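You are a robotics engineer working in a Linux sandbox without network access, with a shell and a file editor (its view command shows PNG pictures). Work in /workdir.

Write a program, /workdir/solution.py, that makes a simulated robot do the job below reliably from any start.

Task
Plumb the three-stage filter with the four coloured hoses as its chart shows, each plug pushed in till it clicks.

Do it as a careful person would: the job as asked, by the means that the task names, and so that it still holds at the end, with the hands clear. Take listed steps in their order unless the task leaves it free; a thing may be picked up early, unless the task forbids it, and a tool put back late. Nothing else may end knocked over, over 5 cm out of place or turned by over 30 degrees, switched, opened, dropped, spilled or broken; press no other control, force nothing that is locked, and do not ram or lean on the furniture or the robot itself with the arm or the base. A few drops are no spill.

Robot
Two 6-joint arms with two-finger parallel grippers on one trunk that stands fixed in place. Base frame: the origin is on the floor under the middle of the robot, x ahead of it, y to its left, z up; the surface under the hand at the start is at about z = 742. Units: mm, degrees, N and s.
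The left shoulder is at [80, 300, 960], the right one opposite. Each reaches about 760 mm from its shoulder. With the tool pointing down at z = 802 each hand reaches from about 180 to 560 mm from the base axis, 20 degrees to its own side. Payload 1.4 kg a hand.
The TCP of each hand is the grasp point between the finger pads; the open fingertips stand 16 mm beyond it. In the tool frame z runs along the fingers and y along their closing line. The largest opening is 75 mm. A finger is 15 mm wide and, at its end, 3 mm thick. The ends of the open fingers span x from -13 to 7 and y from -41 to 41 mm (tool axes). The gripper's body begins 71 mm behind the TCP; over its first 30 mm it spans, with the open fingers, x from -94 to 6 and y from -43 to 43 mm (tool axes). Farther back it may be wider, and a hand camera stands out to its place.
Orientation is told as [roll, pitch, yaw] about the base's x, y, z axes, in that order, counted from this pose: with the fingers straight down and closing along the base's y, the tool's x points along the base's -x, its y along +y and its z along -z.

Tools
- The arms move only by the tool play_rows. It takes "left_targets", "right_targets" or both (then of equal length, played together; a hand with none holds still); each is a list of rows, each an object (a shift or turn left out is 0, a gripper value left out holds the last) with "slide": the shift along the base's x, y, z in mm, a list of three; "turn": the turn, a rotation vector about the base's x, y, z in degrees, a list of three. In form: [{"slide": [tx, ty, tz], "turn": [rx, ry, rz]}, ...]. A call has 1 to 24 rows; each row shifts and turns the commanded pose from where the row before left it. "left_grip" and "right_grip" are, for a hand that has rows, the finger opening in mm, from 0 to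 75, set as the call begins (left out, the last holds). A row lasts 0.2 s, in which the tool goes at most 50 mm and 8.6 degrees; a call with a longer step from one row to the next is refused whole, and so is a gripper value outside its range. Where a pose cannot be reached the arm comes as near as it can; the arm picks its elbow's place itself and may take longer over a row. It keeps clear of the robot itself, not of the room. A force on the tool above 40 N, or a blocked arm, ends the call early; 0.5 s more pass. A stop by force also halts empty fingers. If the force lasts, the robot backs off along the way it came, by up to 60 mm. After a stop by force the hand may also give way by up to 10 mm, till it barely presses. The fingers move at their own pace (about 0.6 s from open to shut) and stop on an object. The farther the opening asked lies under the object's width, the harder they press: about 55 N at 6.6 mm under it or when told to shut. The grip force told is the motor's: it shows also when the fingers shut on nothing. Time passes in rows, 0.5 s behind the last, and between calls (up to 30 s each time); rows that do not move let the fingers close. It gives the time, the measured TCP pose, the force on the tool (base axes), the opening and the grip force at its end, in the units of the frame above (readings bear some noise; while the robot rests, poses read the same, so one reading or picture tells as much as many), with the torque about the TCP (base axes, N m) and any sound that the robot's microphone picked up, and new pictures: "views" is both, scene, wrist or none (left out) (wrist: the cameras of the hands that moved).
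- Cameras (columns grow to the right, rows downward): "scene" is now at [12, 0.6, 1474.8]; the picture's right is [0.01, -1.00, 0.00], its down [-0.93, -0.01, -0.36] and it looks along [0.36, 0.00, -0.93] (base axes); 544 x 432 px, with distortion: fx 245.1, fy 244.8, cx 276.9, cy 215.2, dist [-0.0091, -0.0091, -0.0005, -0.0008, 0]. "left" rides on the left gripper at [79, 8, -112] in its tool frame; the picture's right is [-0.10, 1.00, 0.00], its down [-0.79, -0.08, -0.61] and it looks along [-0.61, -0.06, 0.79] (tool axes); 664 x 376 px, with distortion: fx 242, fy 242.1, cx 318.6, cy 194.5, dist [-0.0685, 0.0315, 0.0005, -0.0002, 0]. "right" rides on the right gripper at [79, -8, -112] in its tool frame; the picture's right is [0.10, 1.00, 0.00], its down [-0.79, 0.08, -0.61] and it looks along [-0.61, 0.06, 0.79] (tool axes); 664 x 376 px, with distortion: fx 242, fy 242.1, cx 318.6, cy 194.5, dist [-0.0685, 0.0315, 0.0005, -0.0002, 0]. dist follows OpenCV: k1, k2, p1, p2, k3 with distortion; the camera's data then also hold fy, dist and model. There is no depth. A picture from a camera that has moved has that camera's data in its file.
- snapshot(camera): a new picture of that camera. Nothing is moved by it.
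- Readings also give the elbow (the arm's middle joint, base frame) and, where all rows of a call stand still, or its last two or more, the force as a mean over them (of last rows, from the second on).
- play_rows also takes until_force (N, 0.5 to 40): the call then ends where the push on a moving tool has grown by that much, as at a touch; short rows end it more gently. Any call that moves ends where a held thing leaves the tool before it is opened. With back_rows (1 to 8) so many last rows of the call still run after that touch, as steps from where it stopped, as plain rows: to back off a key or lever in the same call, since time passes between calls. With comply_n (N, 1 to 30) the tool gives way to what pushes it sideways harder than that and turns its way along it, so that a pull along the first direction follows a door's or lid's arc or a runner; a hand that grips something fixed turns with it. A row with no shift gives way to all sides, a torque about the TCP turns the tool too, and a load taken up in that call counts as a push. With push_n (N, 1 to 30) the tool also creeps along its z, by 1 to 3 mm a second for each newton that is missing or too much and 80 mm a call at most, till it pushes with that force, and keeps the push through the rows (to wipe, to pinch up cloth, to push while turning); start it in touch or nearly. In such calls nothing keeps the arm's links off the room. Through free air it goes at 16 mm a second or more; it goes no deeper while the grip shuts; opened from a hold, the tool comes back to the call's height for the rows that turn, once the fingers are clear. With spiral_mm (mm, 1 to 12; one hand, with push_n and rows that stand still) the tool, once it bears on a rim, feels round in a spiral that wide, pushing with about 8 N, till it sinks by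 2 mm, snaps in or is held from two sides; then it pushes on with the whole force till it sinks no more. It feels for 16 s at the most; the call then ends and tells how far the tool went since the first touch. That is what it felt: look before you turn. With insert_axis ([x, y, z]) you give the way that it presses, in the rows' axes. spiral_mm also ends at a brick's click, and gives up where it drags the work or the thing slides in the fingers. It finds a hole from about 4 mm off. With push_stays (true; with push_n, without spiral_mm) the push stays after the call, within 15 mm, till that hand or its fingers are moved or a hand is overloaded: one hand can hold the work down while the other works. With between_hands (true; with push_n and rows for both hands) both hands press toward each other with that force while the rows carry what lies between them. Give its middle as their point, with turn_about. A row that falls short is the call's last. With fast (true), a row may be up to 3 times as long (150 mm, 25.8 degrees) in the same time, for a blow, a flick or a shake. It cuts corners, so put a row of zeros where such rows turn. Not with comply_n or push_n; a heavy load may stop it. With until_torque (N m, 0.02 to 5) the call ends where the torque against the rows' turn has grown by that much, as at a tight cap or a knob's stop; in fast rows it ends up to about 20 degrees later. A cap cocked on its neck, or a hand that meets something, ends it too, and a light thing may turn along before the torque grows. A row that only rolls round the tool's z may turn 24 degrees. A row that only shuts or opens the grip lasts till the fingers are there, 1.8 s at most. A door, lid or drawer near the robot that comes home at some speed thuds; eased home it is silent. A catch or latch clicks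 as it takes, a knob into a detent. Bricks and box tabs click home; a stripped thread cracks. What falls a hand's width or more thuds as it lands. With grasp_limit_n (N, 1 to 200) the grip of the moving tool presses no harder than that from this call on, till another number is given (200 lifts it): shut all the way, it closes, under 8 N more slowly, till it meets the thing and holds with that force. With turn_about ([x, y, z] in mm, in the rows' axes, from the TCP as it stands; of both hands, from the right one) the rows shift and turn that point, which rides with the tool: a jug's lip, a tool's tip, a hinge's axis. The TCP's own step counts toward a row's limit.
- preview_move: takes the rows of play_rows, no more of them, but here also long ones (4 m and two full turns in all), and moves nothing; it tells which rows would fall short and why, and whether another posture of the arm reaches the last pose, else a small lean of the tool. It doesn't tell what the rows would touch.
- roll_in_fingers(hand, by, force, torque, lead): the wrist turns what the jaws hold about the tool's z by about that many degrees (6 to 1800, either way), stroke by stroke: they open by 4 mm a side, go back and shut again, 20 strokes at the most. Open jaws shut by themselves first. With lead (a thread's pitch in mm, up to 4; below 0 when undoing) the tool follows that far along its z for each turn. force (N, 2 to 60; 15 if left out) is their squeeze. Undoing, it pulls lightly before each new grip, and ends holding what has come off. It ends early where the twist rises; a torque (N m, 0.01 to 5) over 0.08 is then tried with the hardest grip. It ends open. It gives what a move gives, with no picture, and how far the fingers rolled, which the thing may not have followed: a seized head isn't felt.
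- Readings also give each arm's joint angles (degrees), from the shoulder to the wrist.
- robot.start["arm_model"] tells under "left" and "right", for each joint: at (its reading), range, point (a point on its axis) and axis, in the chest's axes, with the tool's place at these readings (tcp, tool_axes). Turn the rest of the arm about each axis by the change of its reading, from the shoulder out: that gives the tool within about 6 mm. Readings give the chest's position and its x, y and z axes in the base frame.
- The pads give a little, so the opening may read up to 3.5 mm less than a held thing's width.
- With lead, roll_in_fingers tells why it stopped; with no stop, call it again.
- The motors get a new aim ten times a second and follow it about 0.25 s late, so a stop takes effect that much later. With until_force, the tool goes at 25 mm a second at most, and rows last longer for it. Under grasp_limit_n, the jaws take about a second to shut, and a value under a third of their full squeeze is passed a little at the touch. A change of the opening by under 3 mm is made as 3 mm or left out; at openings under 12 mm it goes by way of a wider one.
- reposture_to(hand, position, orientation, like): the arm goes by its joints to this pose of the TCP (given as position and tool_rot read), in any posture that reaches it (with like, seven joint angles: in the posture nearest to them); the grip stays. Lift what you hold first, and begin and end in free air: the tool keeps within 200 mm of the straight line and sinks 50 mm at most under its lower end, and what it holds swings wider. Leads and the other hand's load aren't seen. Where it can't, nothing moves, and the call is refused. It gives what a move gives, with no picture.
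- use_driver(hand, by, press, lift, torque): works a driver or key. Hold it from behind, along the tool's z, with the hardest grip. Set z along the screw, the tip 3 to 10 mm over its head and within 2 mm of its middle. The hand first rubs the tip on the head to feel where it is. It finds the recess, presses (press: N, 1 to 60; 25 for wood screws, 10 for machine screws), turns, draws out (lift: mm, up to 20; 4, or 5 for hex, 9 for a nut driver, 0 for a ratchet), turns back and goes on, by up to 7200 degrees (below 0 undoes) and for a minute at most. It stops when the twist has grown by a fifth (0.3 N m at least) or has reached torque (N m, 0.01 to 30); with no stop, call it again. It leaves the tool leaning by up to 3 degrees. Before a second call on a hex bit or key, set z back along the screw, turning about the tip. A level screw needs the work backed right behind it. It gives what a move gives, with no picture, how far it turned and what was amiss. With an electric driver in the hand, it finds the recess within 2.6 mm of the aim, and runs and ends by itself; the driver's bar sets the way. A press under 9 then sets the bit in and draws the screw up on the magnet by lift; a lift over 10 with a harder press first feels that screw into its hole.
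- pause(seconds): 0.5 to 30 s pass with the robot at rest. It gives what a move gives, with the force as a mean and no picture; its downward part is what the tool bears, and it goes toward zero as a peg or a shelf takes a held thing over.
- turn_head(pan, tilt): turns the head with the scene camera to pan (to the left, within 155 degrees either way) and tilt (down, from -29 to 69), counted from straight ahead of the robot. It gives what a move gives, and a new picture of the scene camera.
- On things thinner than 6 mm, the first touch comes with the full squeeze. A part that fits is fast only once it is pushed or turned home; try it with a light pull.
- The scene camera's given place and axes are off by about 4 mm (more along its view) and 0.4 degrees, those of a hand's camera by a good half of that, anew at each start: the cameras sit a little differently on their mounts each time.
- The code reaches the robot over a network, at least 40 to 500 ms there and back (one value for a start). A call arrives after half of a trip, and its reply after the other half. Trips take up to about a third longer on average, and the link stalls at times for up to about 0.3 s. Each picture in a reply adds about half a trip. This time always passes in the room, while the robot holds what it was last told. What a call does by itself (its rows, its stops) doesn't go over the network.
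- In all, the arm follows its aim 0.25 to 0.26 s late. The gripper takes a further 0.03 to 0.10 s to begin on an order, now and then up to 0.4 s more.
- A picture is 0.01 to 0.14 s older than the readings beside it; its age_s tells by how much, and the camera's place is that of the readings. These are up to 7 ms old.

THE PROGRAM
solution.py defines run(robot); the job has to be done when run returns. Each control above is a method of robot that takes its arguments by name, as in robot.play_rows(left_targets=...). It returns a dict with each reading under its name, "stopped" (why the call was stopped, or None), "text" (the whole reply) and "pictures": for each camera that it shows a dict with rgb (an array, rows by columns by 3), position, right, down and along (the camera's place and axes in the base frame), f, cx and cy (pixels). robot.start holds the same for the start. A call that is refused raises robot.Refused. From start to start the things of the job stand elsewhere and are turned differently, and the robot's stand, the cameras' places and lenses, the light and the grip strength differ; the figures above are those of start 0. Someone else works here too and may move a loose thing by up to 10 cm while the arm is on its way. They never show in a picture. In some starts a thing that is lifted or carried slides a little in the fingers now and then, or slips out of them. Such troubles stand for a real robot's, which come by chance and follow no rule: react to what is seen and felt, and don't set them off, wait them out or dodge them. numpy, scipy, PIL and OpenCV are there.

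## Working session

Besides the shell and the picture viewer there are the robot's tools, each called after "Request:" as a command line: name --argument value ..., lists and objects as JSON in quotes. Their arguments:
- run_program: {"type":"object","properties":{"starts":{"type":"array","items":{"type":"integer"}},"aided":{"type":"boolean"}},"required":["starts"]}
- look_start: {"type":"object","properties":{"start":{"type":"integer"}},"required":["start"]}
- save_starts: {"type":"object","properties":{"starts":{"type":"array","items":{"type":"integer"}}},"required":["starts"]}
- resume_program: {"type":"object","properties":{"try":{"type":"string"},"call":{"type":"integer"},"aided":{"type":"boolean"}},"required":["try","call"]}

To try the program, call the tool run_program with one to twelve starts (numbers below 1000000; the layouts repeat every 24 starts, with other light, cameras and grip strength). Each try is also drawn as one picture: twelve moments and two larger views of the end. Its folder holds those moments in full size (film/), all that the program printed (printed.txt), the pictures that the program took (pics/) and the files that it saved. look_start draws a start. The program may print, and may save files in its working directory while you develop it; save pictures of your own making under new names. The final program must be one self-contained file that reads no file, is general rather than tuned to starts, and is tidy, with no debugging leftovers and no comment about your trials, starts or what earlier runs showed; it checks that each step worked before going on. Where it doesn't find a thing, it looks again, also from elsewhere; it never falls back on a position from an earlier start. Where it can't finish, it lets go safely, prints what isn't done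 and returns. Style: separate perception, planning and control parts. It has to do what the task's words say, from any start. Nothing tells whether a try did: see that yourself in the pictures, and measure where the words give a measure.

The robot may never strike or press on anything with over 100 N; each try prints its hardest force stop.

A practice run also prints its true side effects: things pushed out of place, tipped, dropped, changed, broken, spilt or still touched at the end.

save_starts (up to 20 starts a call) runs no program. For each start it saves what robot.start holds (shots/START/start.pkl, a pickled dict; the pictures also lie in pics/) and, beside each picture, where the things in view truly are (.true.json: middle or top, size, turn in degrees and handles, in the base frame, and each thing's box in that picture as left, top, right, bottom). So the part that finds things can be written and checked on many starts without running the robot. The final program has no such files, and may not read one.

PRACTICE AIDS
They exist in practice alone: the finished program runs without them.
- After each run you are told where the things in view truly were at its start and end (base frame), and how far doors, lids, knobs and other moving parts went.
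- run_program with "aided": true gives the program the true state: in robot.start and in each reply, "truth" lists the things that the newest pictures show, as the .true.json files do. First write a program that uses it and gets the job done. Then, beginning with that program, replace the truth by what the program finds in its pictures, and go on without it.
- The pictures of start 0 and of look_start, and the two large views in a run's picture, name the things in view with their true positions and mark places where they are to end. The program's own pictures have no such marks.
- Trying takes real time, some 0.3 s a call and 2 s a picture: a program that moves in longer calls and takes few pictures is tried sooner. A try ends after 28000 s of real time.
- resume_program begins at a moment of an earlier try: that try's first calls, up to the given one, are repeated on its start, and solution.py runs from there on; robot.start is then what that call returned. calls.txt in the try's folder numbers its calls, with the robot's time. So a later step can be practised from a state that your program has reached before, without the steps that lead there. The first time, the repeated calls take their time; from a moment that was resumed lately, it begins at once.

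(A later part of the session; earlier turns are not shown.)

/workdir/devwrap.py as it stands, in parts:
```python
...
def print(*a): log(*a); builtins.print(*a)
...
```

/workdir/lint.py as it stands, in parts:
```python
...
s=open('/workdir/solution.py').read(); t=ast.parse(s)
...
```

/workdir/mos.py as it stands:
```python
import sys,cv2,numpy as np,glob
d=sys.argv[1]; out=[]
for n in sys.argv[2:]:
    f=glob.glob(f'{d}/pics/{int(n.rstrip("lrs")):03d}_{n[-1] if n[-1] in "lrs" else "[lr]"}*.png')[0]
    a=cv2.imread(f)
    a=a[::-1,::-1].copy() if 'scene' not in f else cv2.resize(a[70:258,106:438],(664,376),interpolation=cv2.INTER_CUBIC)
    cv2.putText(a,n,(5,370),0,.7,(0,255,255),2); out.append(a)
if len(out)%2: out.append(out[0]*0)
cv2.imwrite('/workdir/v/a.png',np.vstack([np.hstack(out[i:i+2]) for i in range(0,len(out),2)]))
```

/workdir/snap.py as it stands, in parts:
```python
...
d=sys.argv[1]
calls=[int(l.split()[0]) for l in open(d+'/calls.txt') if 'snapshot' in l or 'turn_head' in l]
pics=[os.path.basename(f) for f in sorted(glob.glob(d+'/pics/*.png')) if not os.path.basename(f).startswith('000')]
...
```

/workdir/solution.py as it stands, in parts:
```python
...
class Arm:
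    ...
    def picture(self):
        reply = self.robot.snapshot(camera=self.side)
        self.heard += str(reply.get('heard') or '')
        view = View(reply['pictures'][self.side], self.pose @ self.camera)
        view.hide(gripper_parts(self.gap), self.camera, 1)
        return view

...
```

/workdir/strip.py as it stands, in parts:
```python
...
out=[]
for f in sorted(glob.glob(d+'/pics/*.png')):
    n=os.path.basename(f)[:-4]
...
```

Request:
run_program --starts '[7201,7203,7205,7207,7209,7211,7213,7215,7216,7218,7220,7222]'

```text
start 7201: the program ran to its end; ended at 693 s after 374 calls; force stops 0; side effects: none; picture: runs/037_start7201/film.png
truly, at the start (base frame, mm): red hose middle [303.0, -163.0, 746.0]; red hose plug middle [386.0, -107.0, 749.0], turned 106.0 degrees; red hose plug middle [406.0, -164.0, 749.0], turned 106.0 degrees; yellow hose middle [299.0, 89.0, 746.0]; yellow hose plug middle [398.0, 108.0, 749.0], turned 83.0 degrees; yellow hose plug middle [392.0, 48.0, 749.0], turned 84.0 degrees; green hose middle [261.0, -245.0, 746.0]; green hose plug middle [360.0, -225.0, 749.0], turned 85.0 degrees; green hose plug middle [356.0, -276.0, 749.0], turned 88.0 degrees; blue hose middle [307.0, -32.0, 746.0]; blue hose plug middle [405.0, -6.0, 749.0], turned 87.0 degrees; blue hose plug middle [402.0, -66.0, 749.0], turned 88.0 degrees; scaled disc middle [365.0, -475.0, 750.0], turned -90.0 degrees; long divider middle [615.0, 447.0, 771.0], turned 0.0 degrees; short divider middle [615.0, 481.0, 771.0], turned 0.0 degrees; short divider middle [615.0, 515.0, 771.0], turned 0.0 degrees
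truly, at the end (base frame, mm): red hose middle [370.0, 69.0, 859.0]; red hose plug middle [466.0, 100.0, 870.0], turned 89.0 degrees; red hose plug middle [466.0, 37.0, 869.0], turned 90.0 degrees; yellow hose middle [370.0, -38.0, 860.0]; yellow hose plug middle [466.0, -7.0, 870.0], turned 90.0 degrees; yellow hose plug middle [466.0, -68.0, 870.0], turned 91.0 degrees; green hose middle [370.0, -143.0, 859.0]; green hose plug middle [466.0, -112.0, 869.0], turned 90.0 degrees; green hose plug middle [466.0, -173.0, 870.0], turned 91.0 degrees; blue hose middle [371.0, -249.0, 858.0]; blue hose plug middle [466.0, -217.0, 869.0], turned 90.0 degrees; blue hose plug middle [466.0, -280.0, 869.0], turned 91.0 degrees; knurled nut middle [425.0, -605.0, 890.0], turned -90.0 degrees; spray guard middle [425.0, -605.0, 872.0], turned -90.0 degrees; black disc middle [425.0, -605.0, 868.0], turned -90.0 degrees; scaled disc middle [365.0, -475.0, 750.0], turned -90.0 degrees

start 7203: the program ran to its end; ended at 939 s after 492 calls; force stops 1, the hardest at 41 N; side effects: none; picture: runs/037_start7203/film.png
truly, at the start (base frame, mm): red hose middle [297.0, -60.0, 746.0]; red hose plug middle [372.0, 7.0, 749.0], turned 115.0 degrees; red hose plug middle [397.0, -47.0, 749.0], turned 115.0 degrees; yellow hose middle [314.0, 170.0, 746.0]; yellow hose plug middle [381.0, 246.0, 749.0], turned 121.0 degrees; yellow hose plug middle [412.0, 195.0, 749.0], turned 121.0 degrees; green hose middle [324.0, -144.0, 746.0]; green hose plug middle [421.0, -115.0, 749.0], turned 90.0 degrees; green hose plug middle [421.0, -175.0, 749.0], turned 90.0 degrees; blue hose middle [294.0, 77.0, 746.0]; blue hose plug middle [377.0, 136.0, 749.0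], turned 108.0 degrees; blue hose plug middle [395.0, 78.0, 749.0], turned 108.0 degrees; scaled disc middle [365.0, -325.0, 750.0], turned -90.0 degrees; knurled nut middle [425.0, -455.0, 890.0], turned -90.0 degrees; spray guard middle [425.0, -455.0, 872.0], turned -90.0 degrees; black disc middle [425.0, -455.0, 868.0], turned -90.0 degrees
truly, at the end (base frame, mm): red hose middle [370.0, 218.0, 860.0]; red hose plug middle [465.0, 250.0, 870.0], turned 89.0 degrees; red hose plug middle [466.0, 187.0, 870.0], turned 90.0 degrees; yellow hose middle [371.0, 112.0, 859.0]; yellow hose plug middle [466.0, 143.0, 870.0], turned 90.0 degrees; yellow hose plug middle [466.0, 82.0, 869.0], turned 90.0 degrees; green hose middle [370.0, 8.0, 858.0]; green hose plug middle [465.0, 38.0, 869.0], turned 90.0 degrees; green hose plug middle [466.0, -23.0, 869.0], turned 90.0 degrees; blue hose middle [370.0, -99.0, 859.0]; blue hose plug middle [466.0, -67.0, 869.0], turned 90.0 degrees; blue hose plug middle [466.0, -130.0, 870.0], turned 91.0 degrees; knurled nut middle [425.0, -455.0, 890.0], turned -90.0 degrees; spray guard middle [425.0, -455.0, 872.0], turned -90.0 degrees; black disc middle [425.0, -455.0, 868.0], turned -90.0 degrees; scrap tray middle [335.0, -600.0, 756.0], turned -90.0 degrees
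Setback: the plug is no longer where it was seen.

start 7205: the program ran to its end; ended at 623 s after 389 calls; force stops 0; side effects: none; picture: runs/037_start7205/film.png
truly, at the start (base frame, mm): red hose middle [333.0, 0.0, 746.0]; red hose plug middle [429.0, 37.0, 749.0], turned 95.0 degrees; red hose plug middle [429.0, -22.0, 749.0], turned 96.0 degrees; yellow hose middle [324.0, 220.0, 746.0]; yellow hose plug middle [422.0, 249.0, 749.0], turned 89.0 degrees; yellow hose plug middle [420.0, 189.0, 749.0], turned 89.0 degrees; green hose middle [260.0, -74.0, 746.0]; green hose plug middle [344.0, -117.0, 749.0], turned 47.0 degrees; green hose plug middle [337.0, -134.0, 749.0], turned 67.0 degrees; blue hose middle [263.0, 120.0, 746.0]; blue hose plug middle [364.0, 116.0, 749.0], turned 71.0 degrees; blue hose plug middle [345.0, 60.0, 749.0], turned 71.0 degrees; scaled disc middle [365.0, -325.0, 750.0], turned -90.0 degrees; knurled nut middle [425.0, -455.0, 890.0], turned -90.0 degrees; spray guard middle [425.0, -455.0, 872.0], turned -90.0 degrees; black disc middle [425.0, -455.0, 868.0], turned -90.0 degrees
truly, at the end (base frame, mm): red hose middle [370.0, 218.0, 860.0]; red hose plug middle [466.0, 250.0, 870.0], turned 90.0 degrees; red hose plug middle [466.0, 187.0, 870.0], turned 90.0 degrees; yellow hose middle [370.0, 111.0, 860.0]; yellow hose plug middle [466.0, 143.0, 870.0], turned 91.0 degrees; yellow hose plug middle [466.0, 82.0, 870.0], turned 90.0 degrees; green hose middle [370.0, 9.0, 860.0]; green hose plug middle [466.0, 38.0, 870.0], turned 89.0 degrees; green hose plug middle [466.0, -23.0, 869.0], turned 90.0 degrees; blue hose middle [370.0, -98.0, 860.0]; blue hose plug middle [466.0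, -67.0, 870.0], turned 90.0 degrees; blue hose plug middle [466.0, -130.0, 870.0], turned 89.0 degrees; knurled nut middle [425.0, -455.0, 890.0], turned -90.0 degrees; spray guard middle [425.0, -455.0, 872.0], turned -90.0 degrees; black disc middle [425.0, -455.0, 868.0], turned -90.0 degrees; scrap tray middle [335.0, -600.0, 756.0], turned -90.0 degrees

start 7207: the program ran to its end; ended at 655 s after 378 calls; force stops 0; side effects: none; picture: runs/037_start7207/film.png
truly, at the start (base frame, mm): red hose middle [288.0, -67.0, 746.0]; red hose plug middle [389.0, -73.0, 749.0], turned 69.0 degrees; red hose plug middle [368.0, -129.0, 749.0], turned 69.0 degrees; yellow hose middle [237.0, 117.0, 746.0]; yellow hose plug middle [326.0, 167.0, 749.0], turned 102.0 degrees; yellow hose plug middle [338.0, 108.0, 749.0], turned 102.0 degrees; green hose middle [324.0, -187.0, 746.0]; green hose plug middle [425.0, -178.0, 749.0], turned 78.0 degrees; green hose plug middle [412.0, -236.0, 749.0], turned 78.0 degrees; blue hose middle [299.0, 37.0, 746.0]; blue hose plug middle [400.0, 42.0, 749.0], turned 75.0 degrees; blue hose plug middle [385.0, -16.0, 749.0], turned 76.0 degrees; scaled disc middle [365.0, -425.0, 750.0], turned -90.0 degrees; spray guard middle [425.0, -555.0, 872.0], turned -90.0 degrees; short divider middle [615.0, 463.0, 771.0], turned 0.0 degrees; long divider middle [615.0, 497.0, 771.0], turned 0.0 degrees
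truly, at the end (base frame, mm): red hose middle [371.0, 118.0, 859.0]; red hose plug middle [466.0, 150.0, 870.0], turned 90.0 degrees; red hose plug middle [466.0, 87.0, 869.0], turned 90.0 degrees; yellow hose middle [370.0, 11.0, 859.0]; yellow hose plug middle [466.0, 43.0, 870.0], turned 90.0 degrees; yellow hose plug middle [466.0, -18.0, 870.0], turned 90.0 degrees; green hose middle [370.0, -93.0, 859.0]; green hose plug middle [466.0, -62.0, 870.0], turned 90.0 degrees; green hose plug middle [466.0, -123.0, 869.0], turned 90.0 degrees; blue hose middle [370.0, -198.0, 859.0]; blue hose plug middle [466.0, -167.0, 869.0], turned 90.0 degrees; blue hose plug middle [466.0, -230.0, 870.0], turned 90.0 degrees; knurled nut middle [425.0, -555.0, 890.0], turned -90.0 degrees; spray guard middle [425.0, -555.0, 872.0], turned -90.0 degrees; black disc middle [425.0, -555.0, 868.0], turned -90.0 degrees; scaled disc middle [365.0, -425.0, 750.0], turned -90.0 degrees

start 7209: the program ran to its end; ended at 653 s after 411 calls; force stops 2, the hardest at 40 N; side effects: none; picture: runs/037_start7209/film.png
truly, at the start (base frame, mm): red hose middle [323.0, 6.0, 746.0]; red hose plug middle [422.0, 27.0, 749.0], turned 85.0 degrees; red hose plug middle [416.0, -33.0, 749.0], turned 85.0 degrees; yellow hose middle [229.0, 177.0, 747.0]; yellow hose plug middle [289.0, 255.0, 750.0], turned 127.0 degrees; yellow hose plug middle [304.0, 234.0, 750.0], turned 144.0 degrees; green hose middle [285.0, -75.0, 746.0]; green hose plug middle [385.0, -91.0, 749.0], turned 64.0 degrees; green hose plug middle [358.0, -145.0, 749.0], turned 64.0 degrees; blue hose middle [244.0, 141.0, 749.0]; blue hose plug middle [347.0, 121.0, 749.0], turned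 62.0 degrees; blue hose plug middle [303.0, 56.0, 750.0], turned 53.0 degrees; scaled disc middle [365.0, -325.0, 750.0], turned -90.0 degrees; knurled nut middle [425.0, -455.0, 890.0], turned -90.0 degrees; spray guard middle [425.0, -455.0, 872.0], turned -90.0 degrees; black disc middle [425.0, -455.0, 868.0], turned -90.0 degrees
truly, at the end (base frame, mm): red hose middle [371.0, 218.0, 858.0]; red hose plug middle [466.0, 250.0, 869.0], turned 88.0 degrees; red hose plug middle [466.0, 187.0, 870.0], turned 90.0 degrees; yellow hose middle [370.0, 111.0, 860.0]; yellow hose plug middle [466.0, 143.0, 870.0], turned 91.0 degrees; yellow hose plug middle [466.0, 82.0, 869.0], turned 90.0 degrees; green hose middle [370.0, 8.0, 859.0]; green hose plug middle [466.0, 38.0, 870.0], turned 90.0 degrees; green hose plug middle [466.0, -23.0, 869.0], turned 90.0 degrees; blue hose middle [371.0, -99.0, 858.0]; blue hose plug middle [466.0, -67.0, 870.0], turned 90.0 degrees; blue hose plug middle [466.0, -130.0, 869.0], turned 90.0 degrees; knurled nut middle [425.0, -455.0, 890.0], turned -90.0 degrees; spray guard middle [425.0, -455.0, 872.0], turned -90.0 degrees; black disc middle [425.0, -455.0, 868.0], turned -90.0 degrees; scrap tray middle [335.0, -600.0, 756.0], turned -90.0 degrees

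start 7211: the program ran to its end; ended at 697 s after 388 calls; force stops 0; side effects: none; picture: runs/037_start7211/film.png
truly, at the start (base frame, mm): red hose middle [292.0, 1.0, 746.0]; red hose plug middle [393.0, -6.0, 749.0], turned 69.0 degrees; red hose plug middle [371.0, -62.0, 749.0], turned 69.0 degrees; yellow hose middle [294.0, 151.0, 748.0]; yellow hose plug middle [366.0, 218.0, 749.0], turned 118.0 degrees; yellow hose plug middle [377.0, 197.0, 750.0], turned 136.0 degrees; green hose middle [273.0, -92.0, 746.0]; green hose plug middle [369.0, -123.0, 749.0], turned 55.0 degrees; green hose plug middle [335.0, -172.0, 749.0], turned 55.0 degrees; blue hose middle [305.0, 91.0, 748.0]; blue hose plug middle [406.0, 80.0, 749.0], turned 65.0 degrees; blue hose plug middle [379.0, 23.0, 749.0], turned 65.0 degrees; scaled disc middle [365.0, -375.0, 750.0], turned -90.0 degrees; knurled nut middle [425.0, -505.0, 890.0], turned -90.0 degrees; spray guard middle [425.0, -505.0, 872.0], turned -90.0 degrees; black disc middle [425.0, -505.0, 868.0], turned -90.0 degrees
truly, at the end (base frame, mm): red hose middle [370.0, 167.0, 860.0]; red hose plug middle [466.0, 200.0, 870.0], turned 91.0 degrees; red hose plug middle [466.0, 137.0, 869.0], turned 90.0 degrees; yellow hose middle [370.0, 62.0, 860.0]; yellow hose plug middle [466.0, 93.0, 870.0], turned 90.0 degrees; yellow hose plug middle [466.0, 32.0, 869.0], turned 90.0 degrees; green hose middle [370.0, -42.0, 859.0]; green hose plug middle [466.0, -12.0, 870.0], turned 90.0 degrees; green hose plug middle [466.0, -73.0, 869.0], turned 90.0 degrees; blue hose middle [370.0, -148.0, 859.0]; blue hose plug middle [466.0, -117.0, 869.0], turned 90.0 degrees; blue hose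 plug middle [466.0, -180.0, 870.0], turned 90.0 degrees; knurled nut middle [425.0, -505.0, 890.0], turned -90.0 degrees; spray guard middle [425.0, -505.0, 872.0], turned -90.0 degrees; black disc middle [425.0, -505.0, 868.0], turned -90.0 degrees; scrap tray middle [335.0, -650.0, 756.0], turned -90.0 degrees

start 7213: the program ran to its end; ended at 650 s after 378 calls; force stops 0; side effects: none; picture: runs/037_start7213/film.png
truly, at the start (base frame, mm): red hose middle [265.0, -53.0, 746.0]; red hose plug middle [363.0, -33.0, 749.0], turned 87.0 degrees; red hose plug middle [359.0, -75.0, 749.0], turned 95.0 degrees; yellow hose middle [254.0, 184.0, 746.0]; yellow hose plug middle [350.0, 217.0, 749.0], turned 92.0 degrees; yellow hose plug middle [352.0, 157.0, 749.0], turned 92.0 degrees; green hose middle [321.0, -135.0, 746.0]; green hose plug middle [421.0, -147.0, 749.0], turned 65.0 degrees; green hose plug middle [397.0, -202.0, 749.0], turned 66.0 degrees; blue hose middle [301.0, 84.0, 746.0]; blue hose plug middle [403.0, 87.0, 749.0], turned 74.0 degrees; blue hose plug middle [386.0, 29.0, 749.0], turned 74.0 degrees; scaled disc middle [365.0, -375.0, 750.0], turned -90.0 degrees; knurled nut middle [425.0, -505.0, 890.0], turned -90.0 degrees; spray guard middle [425.0, -505.0, 872.0], turned -90.0 degrees; black disc middle [425.0, -505.0, 868.0], turned -90.0 degrees
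truly, at the end (base frame, mm): red hose middle [371.0, 168.0, 858.0]; red hose plug middle [466.0, 200.0, 869.0], turned 89.0 degrees; red hose plug middle [466.0, 137.0, 869.0], turned 90.0 degrees; yellow hose middle [370.0, 62.0, 860.0]; yellow hose plug middle [466.0, 93.0, 870.0], turned 90.0 degrees; yellow hose plug middle [466.0, 32.0, 870.0], turned 90.0 degrees; green hose middle [370.0, -42.0, 860.0]; green hose plug middle [466.0, -12.0, 870.0], turned 91.0 degrees; green hose plug middle [465.0, -73.0, 869.0], turned 90.0 degrees; blue hose middle [371.0, -149.0, 859.0]; blue hose plug middle [466.0, -117.0, 869.0], turned 90.0 degrees; blue hose plug middle [466.0, -180.0, 870.0], turned 90.0 degrees; knurled nut middle [425.0, -505.0, 890.0], turned -90.0 degrees; spray guard middle [425.0, -505.0, 872.0], turned -90.0 degrees; black disc middle [425.0, -505.0, 868.0], turned -90.0 degrees; scrap tray middle [335.0, -650.0, 756.0], turned -90.0 degrees

start 7215: the program ran to its end; ended at 569 s after 367 calls; force stops 1, the hardest at 40 N; side effects: none; picture: runs/037_start7215/film.png
truly, at the start (base frame, mm): red hose middle [306.0, -98.0, 746.0]; red hose plug middle [401.0, -62.0, 749.0], turned 94.0 degrees; red hose plug middle [404.0, -122.0, 749.0], turned 94.0 degrees; yellow hose middle [246.0, 139.0, 746.0]; yellow hose plug middle [347.0, 148.0, 749.0], turned 78.0 degrees; yellow hose plug middle [334.0, 90.0, 749.0], turned 78.0 degrees; green hose middle [286.0, -200.0, 746.0]; green hose plug middle [379.0, -161.0, 749.0], turned 96.0 degrees; green hose plug middle [385.0, -220.0, 749.0], turned 96.0 degrees; blue hose middle [278.0, 33.0, 746.0]; blue hose plug middle [379.0, 41.0, 749.0], turned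 77.0 degrees; blue hose plug middle [366.0, -17.0, 749.0], turned 77.0 degrees; scaled disc middle [365.0, -425.0, 750.0], turned -90.0 degrees; spray guard middle [425.0, -555.0, 872.0], turned -90.0 degrees; short divider middle [615.0, 463.0, 771.0], turned 0.0 degrees; long divider middle [615.0, 497.0, 771.0], turned 0.0 degrees
truly, at the end (base frame, mm): red hose middle [371.0, 118.0, 859.0]; red hose plug middle [466.0, 150.0, 870.0], turned 90.0 degrees; red hose plug middle [466.0, 87.0, 870.0], turned 90.0 degrees; yellow hose middle [370.0, 13.0, 859.0]; yellow hose plug middle [466.0, 43.0, 870.0], turned 90.0 degrees; yellow hose plug middle [466.0, -18.0, 869.0], turned 90.0 degrees; green hose middle [370.0, -94.0, 858.0]; green hose plug middle [466.0, -62.0, 869.0], turned 91.0 degrees; green hose plug middle [466.0, -123.0, 870.0], turned 90.0 degrees; blue hose middle [370.0, -198.0, 857.0]; blue hose plug middle [466.0, -167.0, 870.0], turned 90.0 degrees; blue hose plug middle [466.0, -230.0, 869.0], turned 92.0 degrees; knurled nut middle [425.0, -555.0, 890.0], turned -90.0 degrees; spray guard middle [425.0, -555.0, 872.0], turned -90.0 degrees; black disc middle [425.0, -555.0, 868.0], turned -90.0 degrees; scaled disc middle [365.0, -425.0, 750.0], turned -90.0 degrees

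start 7216: the program ran to its end; ended at 761 s after 397 calls; force stops 1, the hardest at 40 N; side effects: none; picture: runs/037_start7216/film.png
truly, at the start (base frame, mm): red hose middle [293.0, -21.0, 746.0]; red hose plug middle [391.0, 4.0, 749.0], turned 87.0 degrees; red hose plug middle [388.0, -56.0, 749.0], turned 87.0 degrees; yellow hose middle [261.0, 184.0, 746.0]; yellow hose plug middle [347.0, 236.0, 749.0], turned 104.0 degrees; yellow hose plug middle [362.0, 178.0, 749.0], turned 103.0 degrees; green hose middle [320.0, -238.0, 745.0]; green hose plug middle [396.0, -172.0, 749.0], turned 114.0 degrees; green hose plug middle [421.0, -227.0, 750.0], turned 114.0 degrees; blue hose middle [278.0, 104.0, 746.0]; blue hose plug middle [380.0, 116.0, 749.0], turned 80.0 degrees; blue hose plug middle [367.0, 57.0, 749.0], turned 79.0 degrees; scaled disc middle [365.0, -375.0, 750.0], turned -90.0 degrees; knurled nut middle [425.0, -505.0, 890.0], turned -90.0 degrees; spray guard middle [425.0, -505.0, 872.0], turned -90.0 degrees; black disc middle [425.0, -505.0, 868.0], turned -90.0 degrees
truly, at the end (base frame, mm): red hose middle [371.0, 168.0, 859.0]; red hose plug middle [466.0, 200.0, 870.0], turned 90.0 degrees; red hose plug middle [466.0, 137.0, 869.0], turned 90.0 degrees; yellow hose middle [370.0, 62.0, 860.0]; yellow hose plug middle [466.0, 93.0, 870.0], turned 90.0 degrees; yellow hose plug middle [466.0, 32.0, 870.0], turned 90.0 degrees; green hose middle [370.0, -42.0, 859.0]; green hose plug middle [466.0, -12.0, 870.0], turned 90.0 degrees; green hose plug middle [466.0, -73.0, 870.0], turned 90.0 degrees; blue hose middle [370.0, -149.0, 858.0]; blue hose plug middle [465.0, -117.0, 869.0],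 turned 90.0 degrees; blue hose plug middle [466.0, -180.0, 869.0], turned 91.0 degrees; knurled nut middle [425.0, -505.0, 890.0], turned -90.0 degrees; spray guard middle [425.0, -505.0, 872.0], turned -90.0 degrees; black disc middle [425.0, -505.0, 868.0], turned -90.0 degrees; scrap tray middle [335.0, -650.0, 756.0], turned -90.0 degrees

start 7218: the program ran to its end; ended at 596 s after 379 calls; force stops 0; side effects: none; picture: runs/037_start7218/film.png
truly, at the start (base frame, mm): red hose middle [280.0, -28.0, 746.0]; red hose plug middle [381.0, -21.0, 749.0], turned 76.0 degrees; red hose plug middle [367.0, -80.0, 749.0], turned 76.0 degrees; yellow hose middle [320.0, 249.0, 746.0]; yellow hose plug middle [421.0, 251.0, 749.0], turned 74.0 degrees; yellow hose plug middle [405.0, 194.0, 749.0], turned 74.0 degrees; green hose middle [295.0, -198.0, 746.0]; green hose plug middle [374.0, -134.0, 749.0], turned 112.0 degrees; green hose plug middle [396.0, -190.0, 749.0], turned 112.0 degrees; blue hose middle [283.0, 54.0, 746.0]; blue hose plug middle [376.0, 93.0, 749.0], turned 96.0 degrees; blue hose plug middle [382.0, 34.0, 749.0], turned 96.0 degrees; scaled disc middle [365.0, -375.0, 750.0], turned -90.0 degrees; knurled nut middle [425.0, -505.0, 890.0], turned -90.0 degrees; spray guard middle [425.0, -505.0, 872.0], turned -90.0 degrees; black disc middle [425.0, -505.0, 868.0], turned -90.0 degrees
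truly, at the end (base frame, mm): red hose middle [370.0, 168.0, 860.0]; red hose plug middle [466.0, 200.0, 870.0], turned 90.0 degrees; red hose plug middle [466.0, 137.0, 870.0], turned 90.0 degrees; yellow hose middle [370.0, 62.0, 860.0]; yellow hose plug middle [466.0, 93.0, 870.0], turned 90.0 degrees; yellow hose plug middle [466.0, 32.0, 870.0], turned 90.0 degrees; green hose middle [370.0, -43.0, 860.0]; green hose plug middle [466.0, -12.0, 870.0], turned 90.0 degrees; green hose plug middle [466.0, -73.0, 869.0], turned 90.0 degrees; blue hose middle [371.0, -148.0, 857.0]; blue hose plug middle [466.0, -117.0, 869.0], turned 90.0 degrees; blue hose plug middle [466.0, -180.0, 869.0], turned 90.0 degrees; knurled nut middle [425.0, -505.0, 890.0], turned -90.0 degrees; spray guard middle [425.0, -505.0, 872.0], turned -90.0 degrees; black disc middle [425.0, -505.0, 868.0], turned -90.0 degrees; scaled disc middle [365.0, -375.0, 750.0], turned -90.0 degrees

start 7220: the program ran to its end; ended at 618 s after 370 calls; force stops 0; side effects: none; picture: runs/037_start7220/film.png
truly, at the start (base frame, mm): red hose middle [276.0, -73.0, 746.0]; red hose plug middle [377.0, -81.0, 749.0], turned 68.0 degrees; red hose plug middle [355.0, -137.0, 749.0], turned 68.0 degrees; yellow hose middle [319.0, 219.0, 745.0]; yellow hose plug middle [418.0, 199.0, 750.0], turned 61.0 degrees; yellow hose plug middle [390.0, 147.0, 749.0], turned 61.0 degrees; green hose middle [321.0, -210.0, 746.0]; green hose plug middle [422.0, -216.0, 749.0], turned 69.0 degrees; green hose plug middle [401.0, -273.0, 749.0], turned 69.0 degrees; blue hose middle [282.0, 39.0, 746.0]; blue hose plug middle [382.0, 24.0, 749.0], turned 64.0 degrees;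 blue hose plug middle [356.0, -30.0, 749.0], turned 64.0 degrees; scaled disc middle [365.0, -425.0, 750.0], turned -90.0 degrees; spray guard middle [425.0, -555.0, 872.0], turned -90.0 degrees; short divider middle [615.0, 463.0, 771.0], turned 0.0 degrees; long divider middle [615.0, 497.0, 771.0], turned 0.0 degrees
truly, at the end (base frame, mm): red hose middle [370.0, 118.0, 860.0]; red hose plug middle [466.0, 150.0, 870.0], turned 90.0 degrees; red hose plug middle [466.0, 87.0, 869.0], turned 90.0 degrees; yellow hose middle [370.0, 12.0, 860.0]; yellow hose plug middle [466.0, 43.0, 870.0], turned 91.0 degrees; yellow hose plug middle [466.0, -18.0, 869.0], turned 90.0 degrees; green hose middle [370.0, -93.0, 859.0]; green hose plug middle [466.0, -62.0, 870.0], turned 91.0 degrees; green hose plug middle [466.0, -123.0, 869.0], turned 90.0 degrees; blue hose middle [371.0, -199.0, 858.0]; blue hose plug middle [466.0, -167.0, 869.0], turned 90.0 degrees; blue hose plug middle [466.0, -230.0, 870.0], turned 91.0 degrees; knurled nut middle [425.0, -555.0, 890.0], turned -90.0 degrees; spray guard middle [425.0, -555.0, 872.0], turned -90.0 degrees; black disc middle [425.0, -555.0, 868.0], turned -90.0 degrees; scaled disc middle [365.0, -425.0, 750.0], turned -90.0 degrees

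start 7222: the program ran to its end; ended at 659 s after 378 calls; force stops 0; side effects: none; picture: runs/037_start7222/film.png
truly, at the start (base frame, mm): red hose middle [268.0, -78.0, 746.0]; red hose plug middle [355.0, -26.0, 749.0], turned 104.0 degrees; red hose plug middle [369.0, -84.0, 749.0], turned 104.0 degrees; yellow hose middle [285.0, 135.0, 746.0]; yellow hose plug middle [356.0, 207.0, 749.0], turned 118.0 degrees; yellow hose plug middle [384.0, 154.0, 749.0], turned 118.0 degrees; green hose middle [325.0, -179.0, 746.0]; green hose plug middle [418.0, -138.0, 749.0], turned 96.0 degrees; green hose plug middle [424.0, -198.0, 749.0], turned 96.0 degrees; blue hose middle [307.0, 41.0, 746.0]; blue hose plug middle [397.0, 87.0, 749.0], turned 100.0 degrees; blue hose plug middle [407.0, 28.0, 749.0], turned 100.0 degrees; scaled disc middle [365.0, -375.0, 750.0], turned -90.0 degrees; knurled nut middle [425.0, -505.0, 890.0], turned -90.0 degrees; spray guard middle [425.0, -505.0, 872.0], turned -90.0 degrees; black disc middle [425.0, -505.0, 868.0], turned -90.0 degrees
truly, at the end (base frame, mm): red hose middle [370.0, 168.0, 858.0]; red hose plug middle [466.0, 200.0, 869.0], turned 89.0 degrees; red hose plug middle [466.0, 137.0, 870.0], turned 90.0 degrees; yellow hose middle [370.0, 62.0, 861.0]; yellow hose plug middle [466.0, 93.0, 870.0], turned 90.0 degrees; yellow hose plug middle [465.0, 32.0, 870.0], turned 90.0 degrees; green hose middle [370.0, -43.0, 860.0]; green hose plug middle [466.0, -12.0, 870.0], turned 90.0 degrees; green hose plug middle [466.0, -73.0, 869.0], turned 90.0 degrees; blue hose middle [371.0, -149.0, 857.0]; blue hose plug middle [466.0, -117.0, 869.0], turned 90.0 degrees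; blue hose plug middle [466.0, -180.0, 869.0], turned 91.0 degrees; knurled nut middle [425.0, -505.0, 890.0], turned -90.0 degrees; spray guard middle [425.0, -505.0, 872.0], turned -90.0 degrees; black disc middle [425.0, -505.0, 868.0], turned -90.0 degrees; scrap tray middle [335.0, -650.0, 756.0], turned -90.0 degrees
```

View /workdir/v/a.png

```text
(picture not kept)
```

View /workdir/v/b.png

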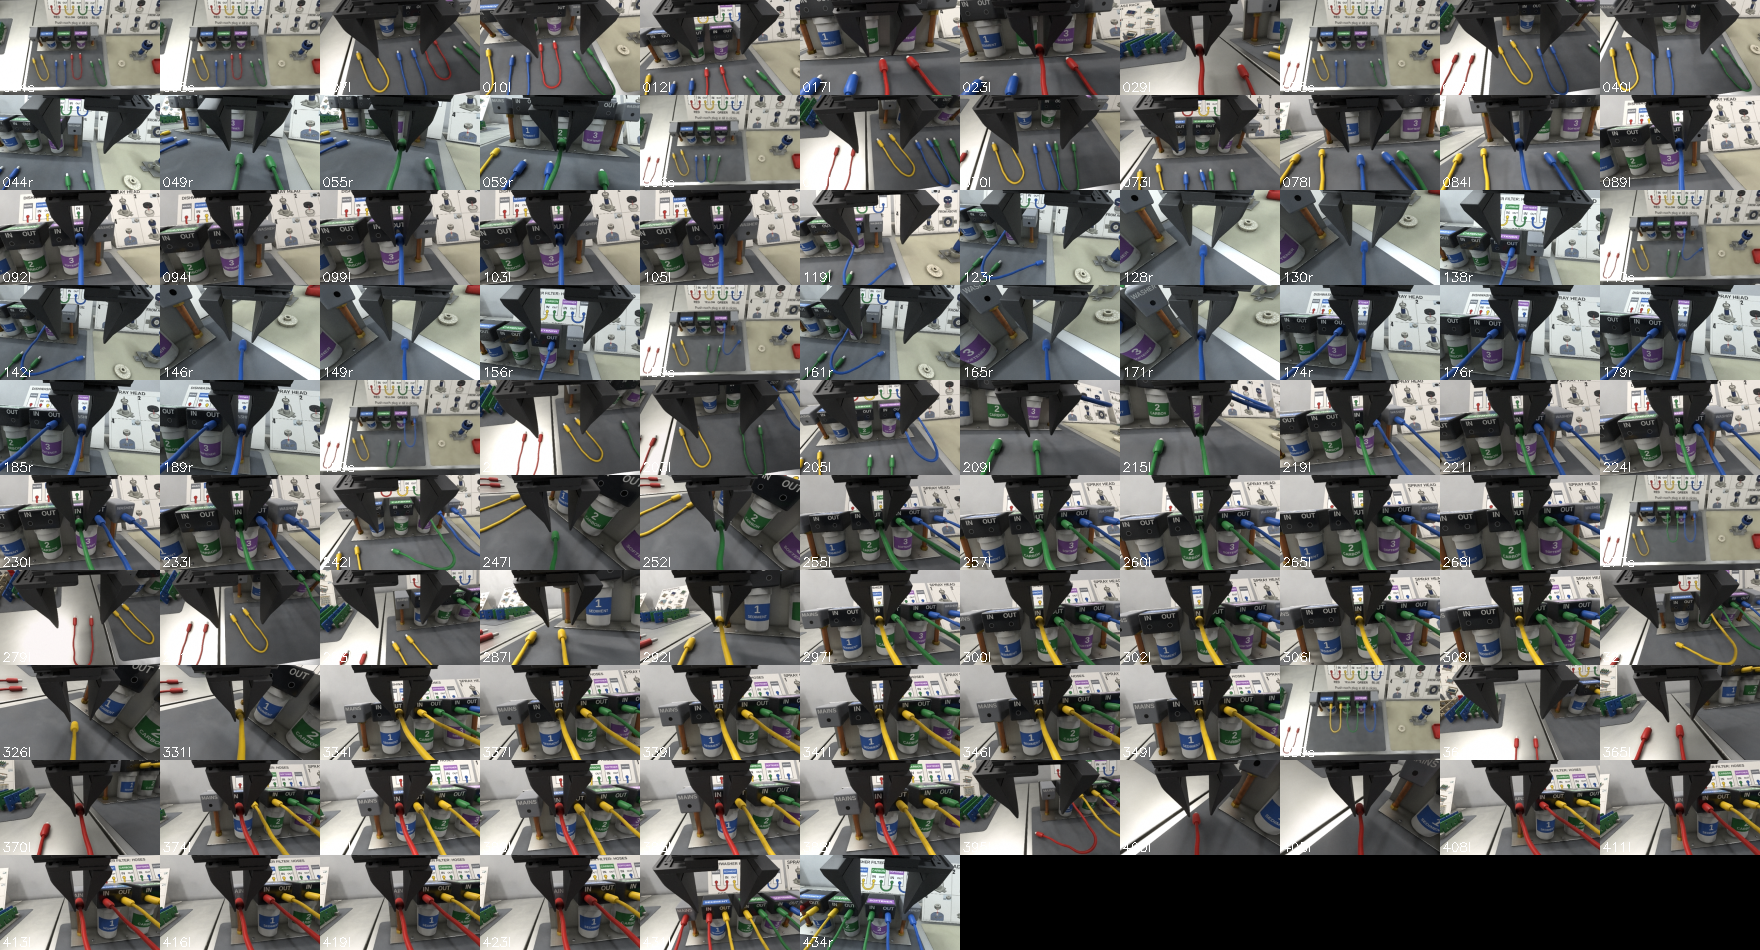

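```bash
cd /workdir && md5sum solution.py keep/final_04.py runs/03[67]_*/solution.py | cut -c1-32 | sort | uniq -c && python lint.py; grep -nE "open\(|pickle|trace\(|Spy|truth|time\.sleep" solution.py; grep -n "^import\|^from" solution.py; grep -H . runs/03[67]_*/printed.txt
python - <<'E'
import glob,os,cv2,numpy as np
for d,ps in (('runs/036_start7208',('233',)),('runs/036_start7223',('130','149'))):
    C=[l.split() for l in open(d+'/calls.txt')]
    snaps=[i for i,c in enumerate(C) if c[3]=='snapshot']
    pics=[os.path.basename(f)[:3] for f in sorted(glob.glob(d+'/pics/*.png')) if not os.path.basename(f).startswith('000')]
    for p in ps:
        k=pics.index(p); print(d,p,[round(float(C[i][1])-float(C[i-1][1]),1) for i in range(snaps[k]+1,snaps[k+1])])
out=[]
for d in sorted(glob.glob('runs/03[67]_*'),key=lambda s:s[-4:]):
    a=cv2.imread(sorted(glob.glob(d+'/film/*.png'))[-1]); h,w=a.shape[:2]
    a=cv2.resize(a[int(.08*h):int(.68*h),int(.14*w):int(.86*w)],(400,265),interpolation=cv2.INTER_CUBIC)
    cv2.putText(a,d[-4:],(4,258),0,.7,(0,255,255),2); out.append(a)
if os.path.exists('v/c.png'): os.remove('v/c.png')
cv2.imwrite('v/c.png',np.vstack([np.hstack(out[i:i+4]) for i in range(0,24,4)]))
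E
rm -f v/a.png; python mos.py runs/036_start7208 233r 252l >/dev/null; cp v/a.png /tmp/a1.png; python mos.py runs/036_start7223 130r 149r 161r 171r; python -c "
import cv2,numpy as np; cv2.imwrite('/workdir/v/d.png',np.vstack([cv2.imread('/tmp/a1.png'),cv2.imread('/workdir/v/a.png')]))"
```

```text
     26 428f5084a5ca29f87a717dc7b9b8d317
attributes never read set()
undefined set()
long [] triple blank 0 []
3:import heapq
4:import itertools
5:from collections import Counter, namedtuple
7:import cv2
8:import numpy as np
9:from scipy.optimize import least_squares
10:from scipy.spatial import cKDTree
11:from scipy.spatial.transform import Rotation
runs/036_start7208/printed.txt:Setback: the fingers hold no plug (opening 0 mm).
runs/036_start7223/printed.txt:Setback: the fingers hold no plug (opening 0 mm).
runs/036_start7223/printed.txt:Setback: the fingers hold no plug (opening 0 mm).
runs/037_start7203/printed.txt:Setback: the plug is no longer where it was seen.
runs/036_start7208 233 [3.1, 1.0, 1.0, 1.1, 1.2, 1.8]
runs/036_start7223 130 [2.5, 0.9, 1.3, 1.2, 1.3, 3.0]
runs/036_start7223 149 [2.5, 1.0, 1.1, 1.5, 1.3, 2.9]
```

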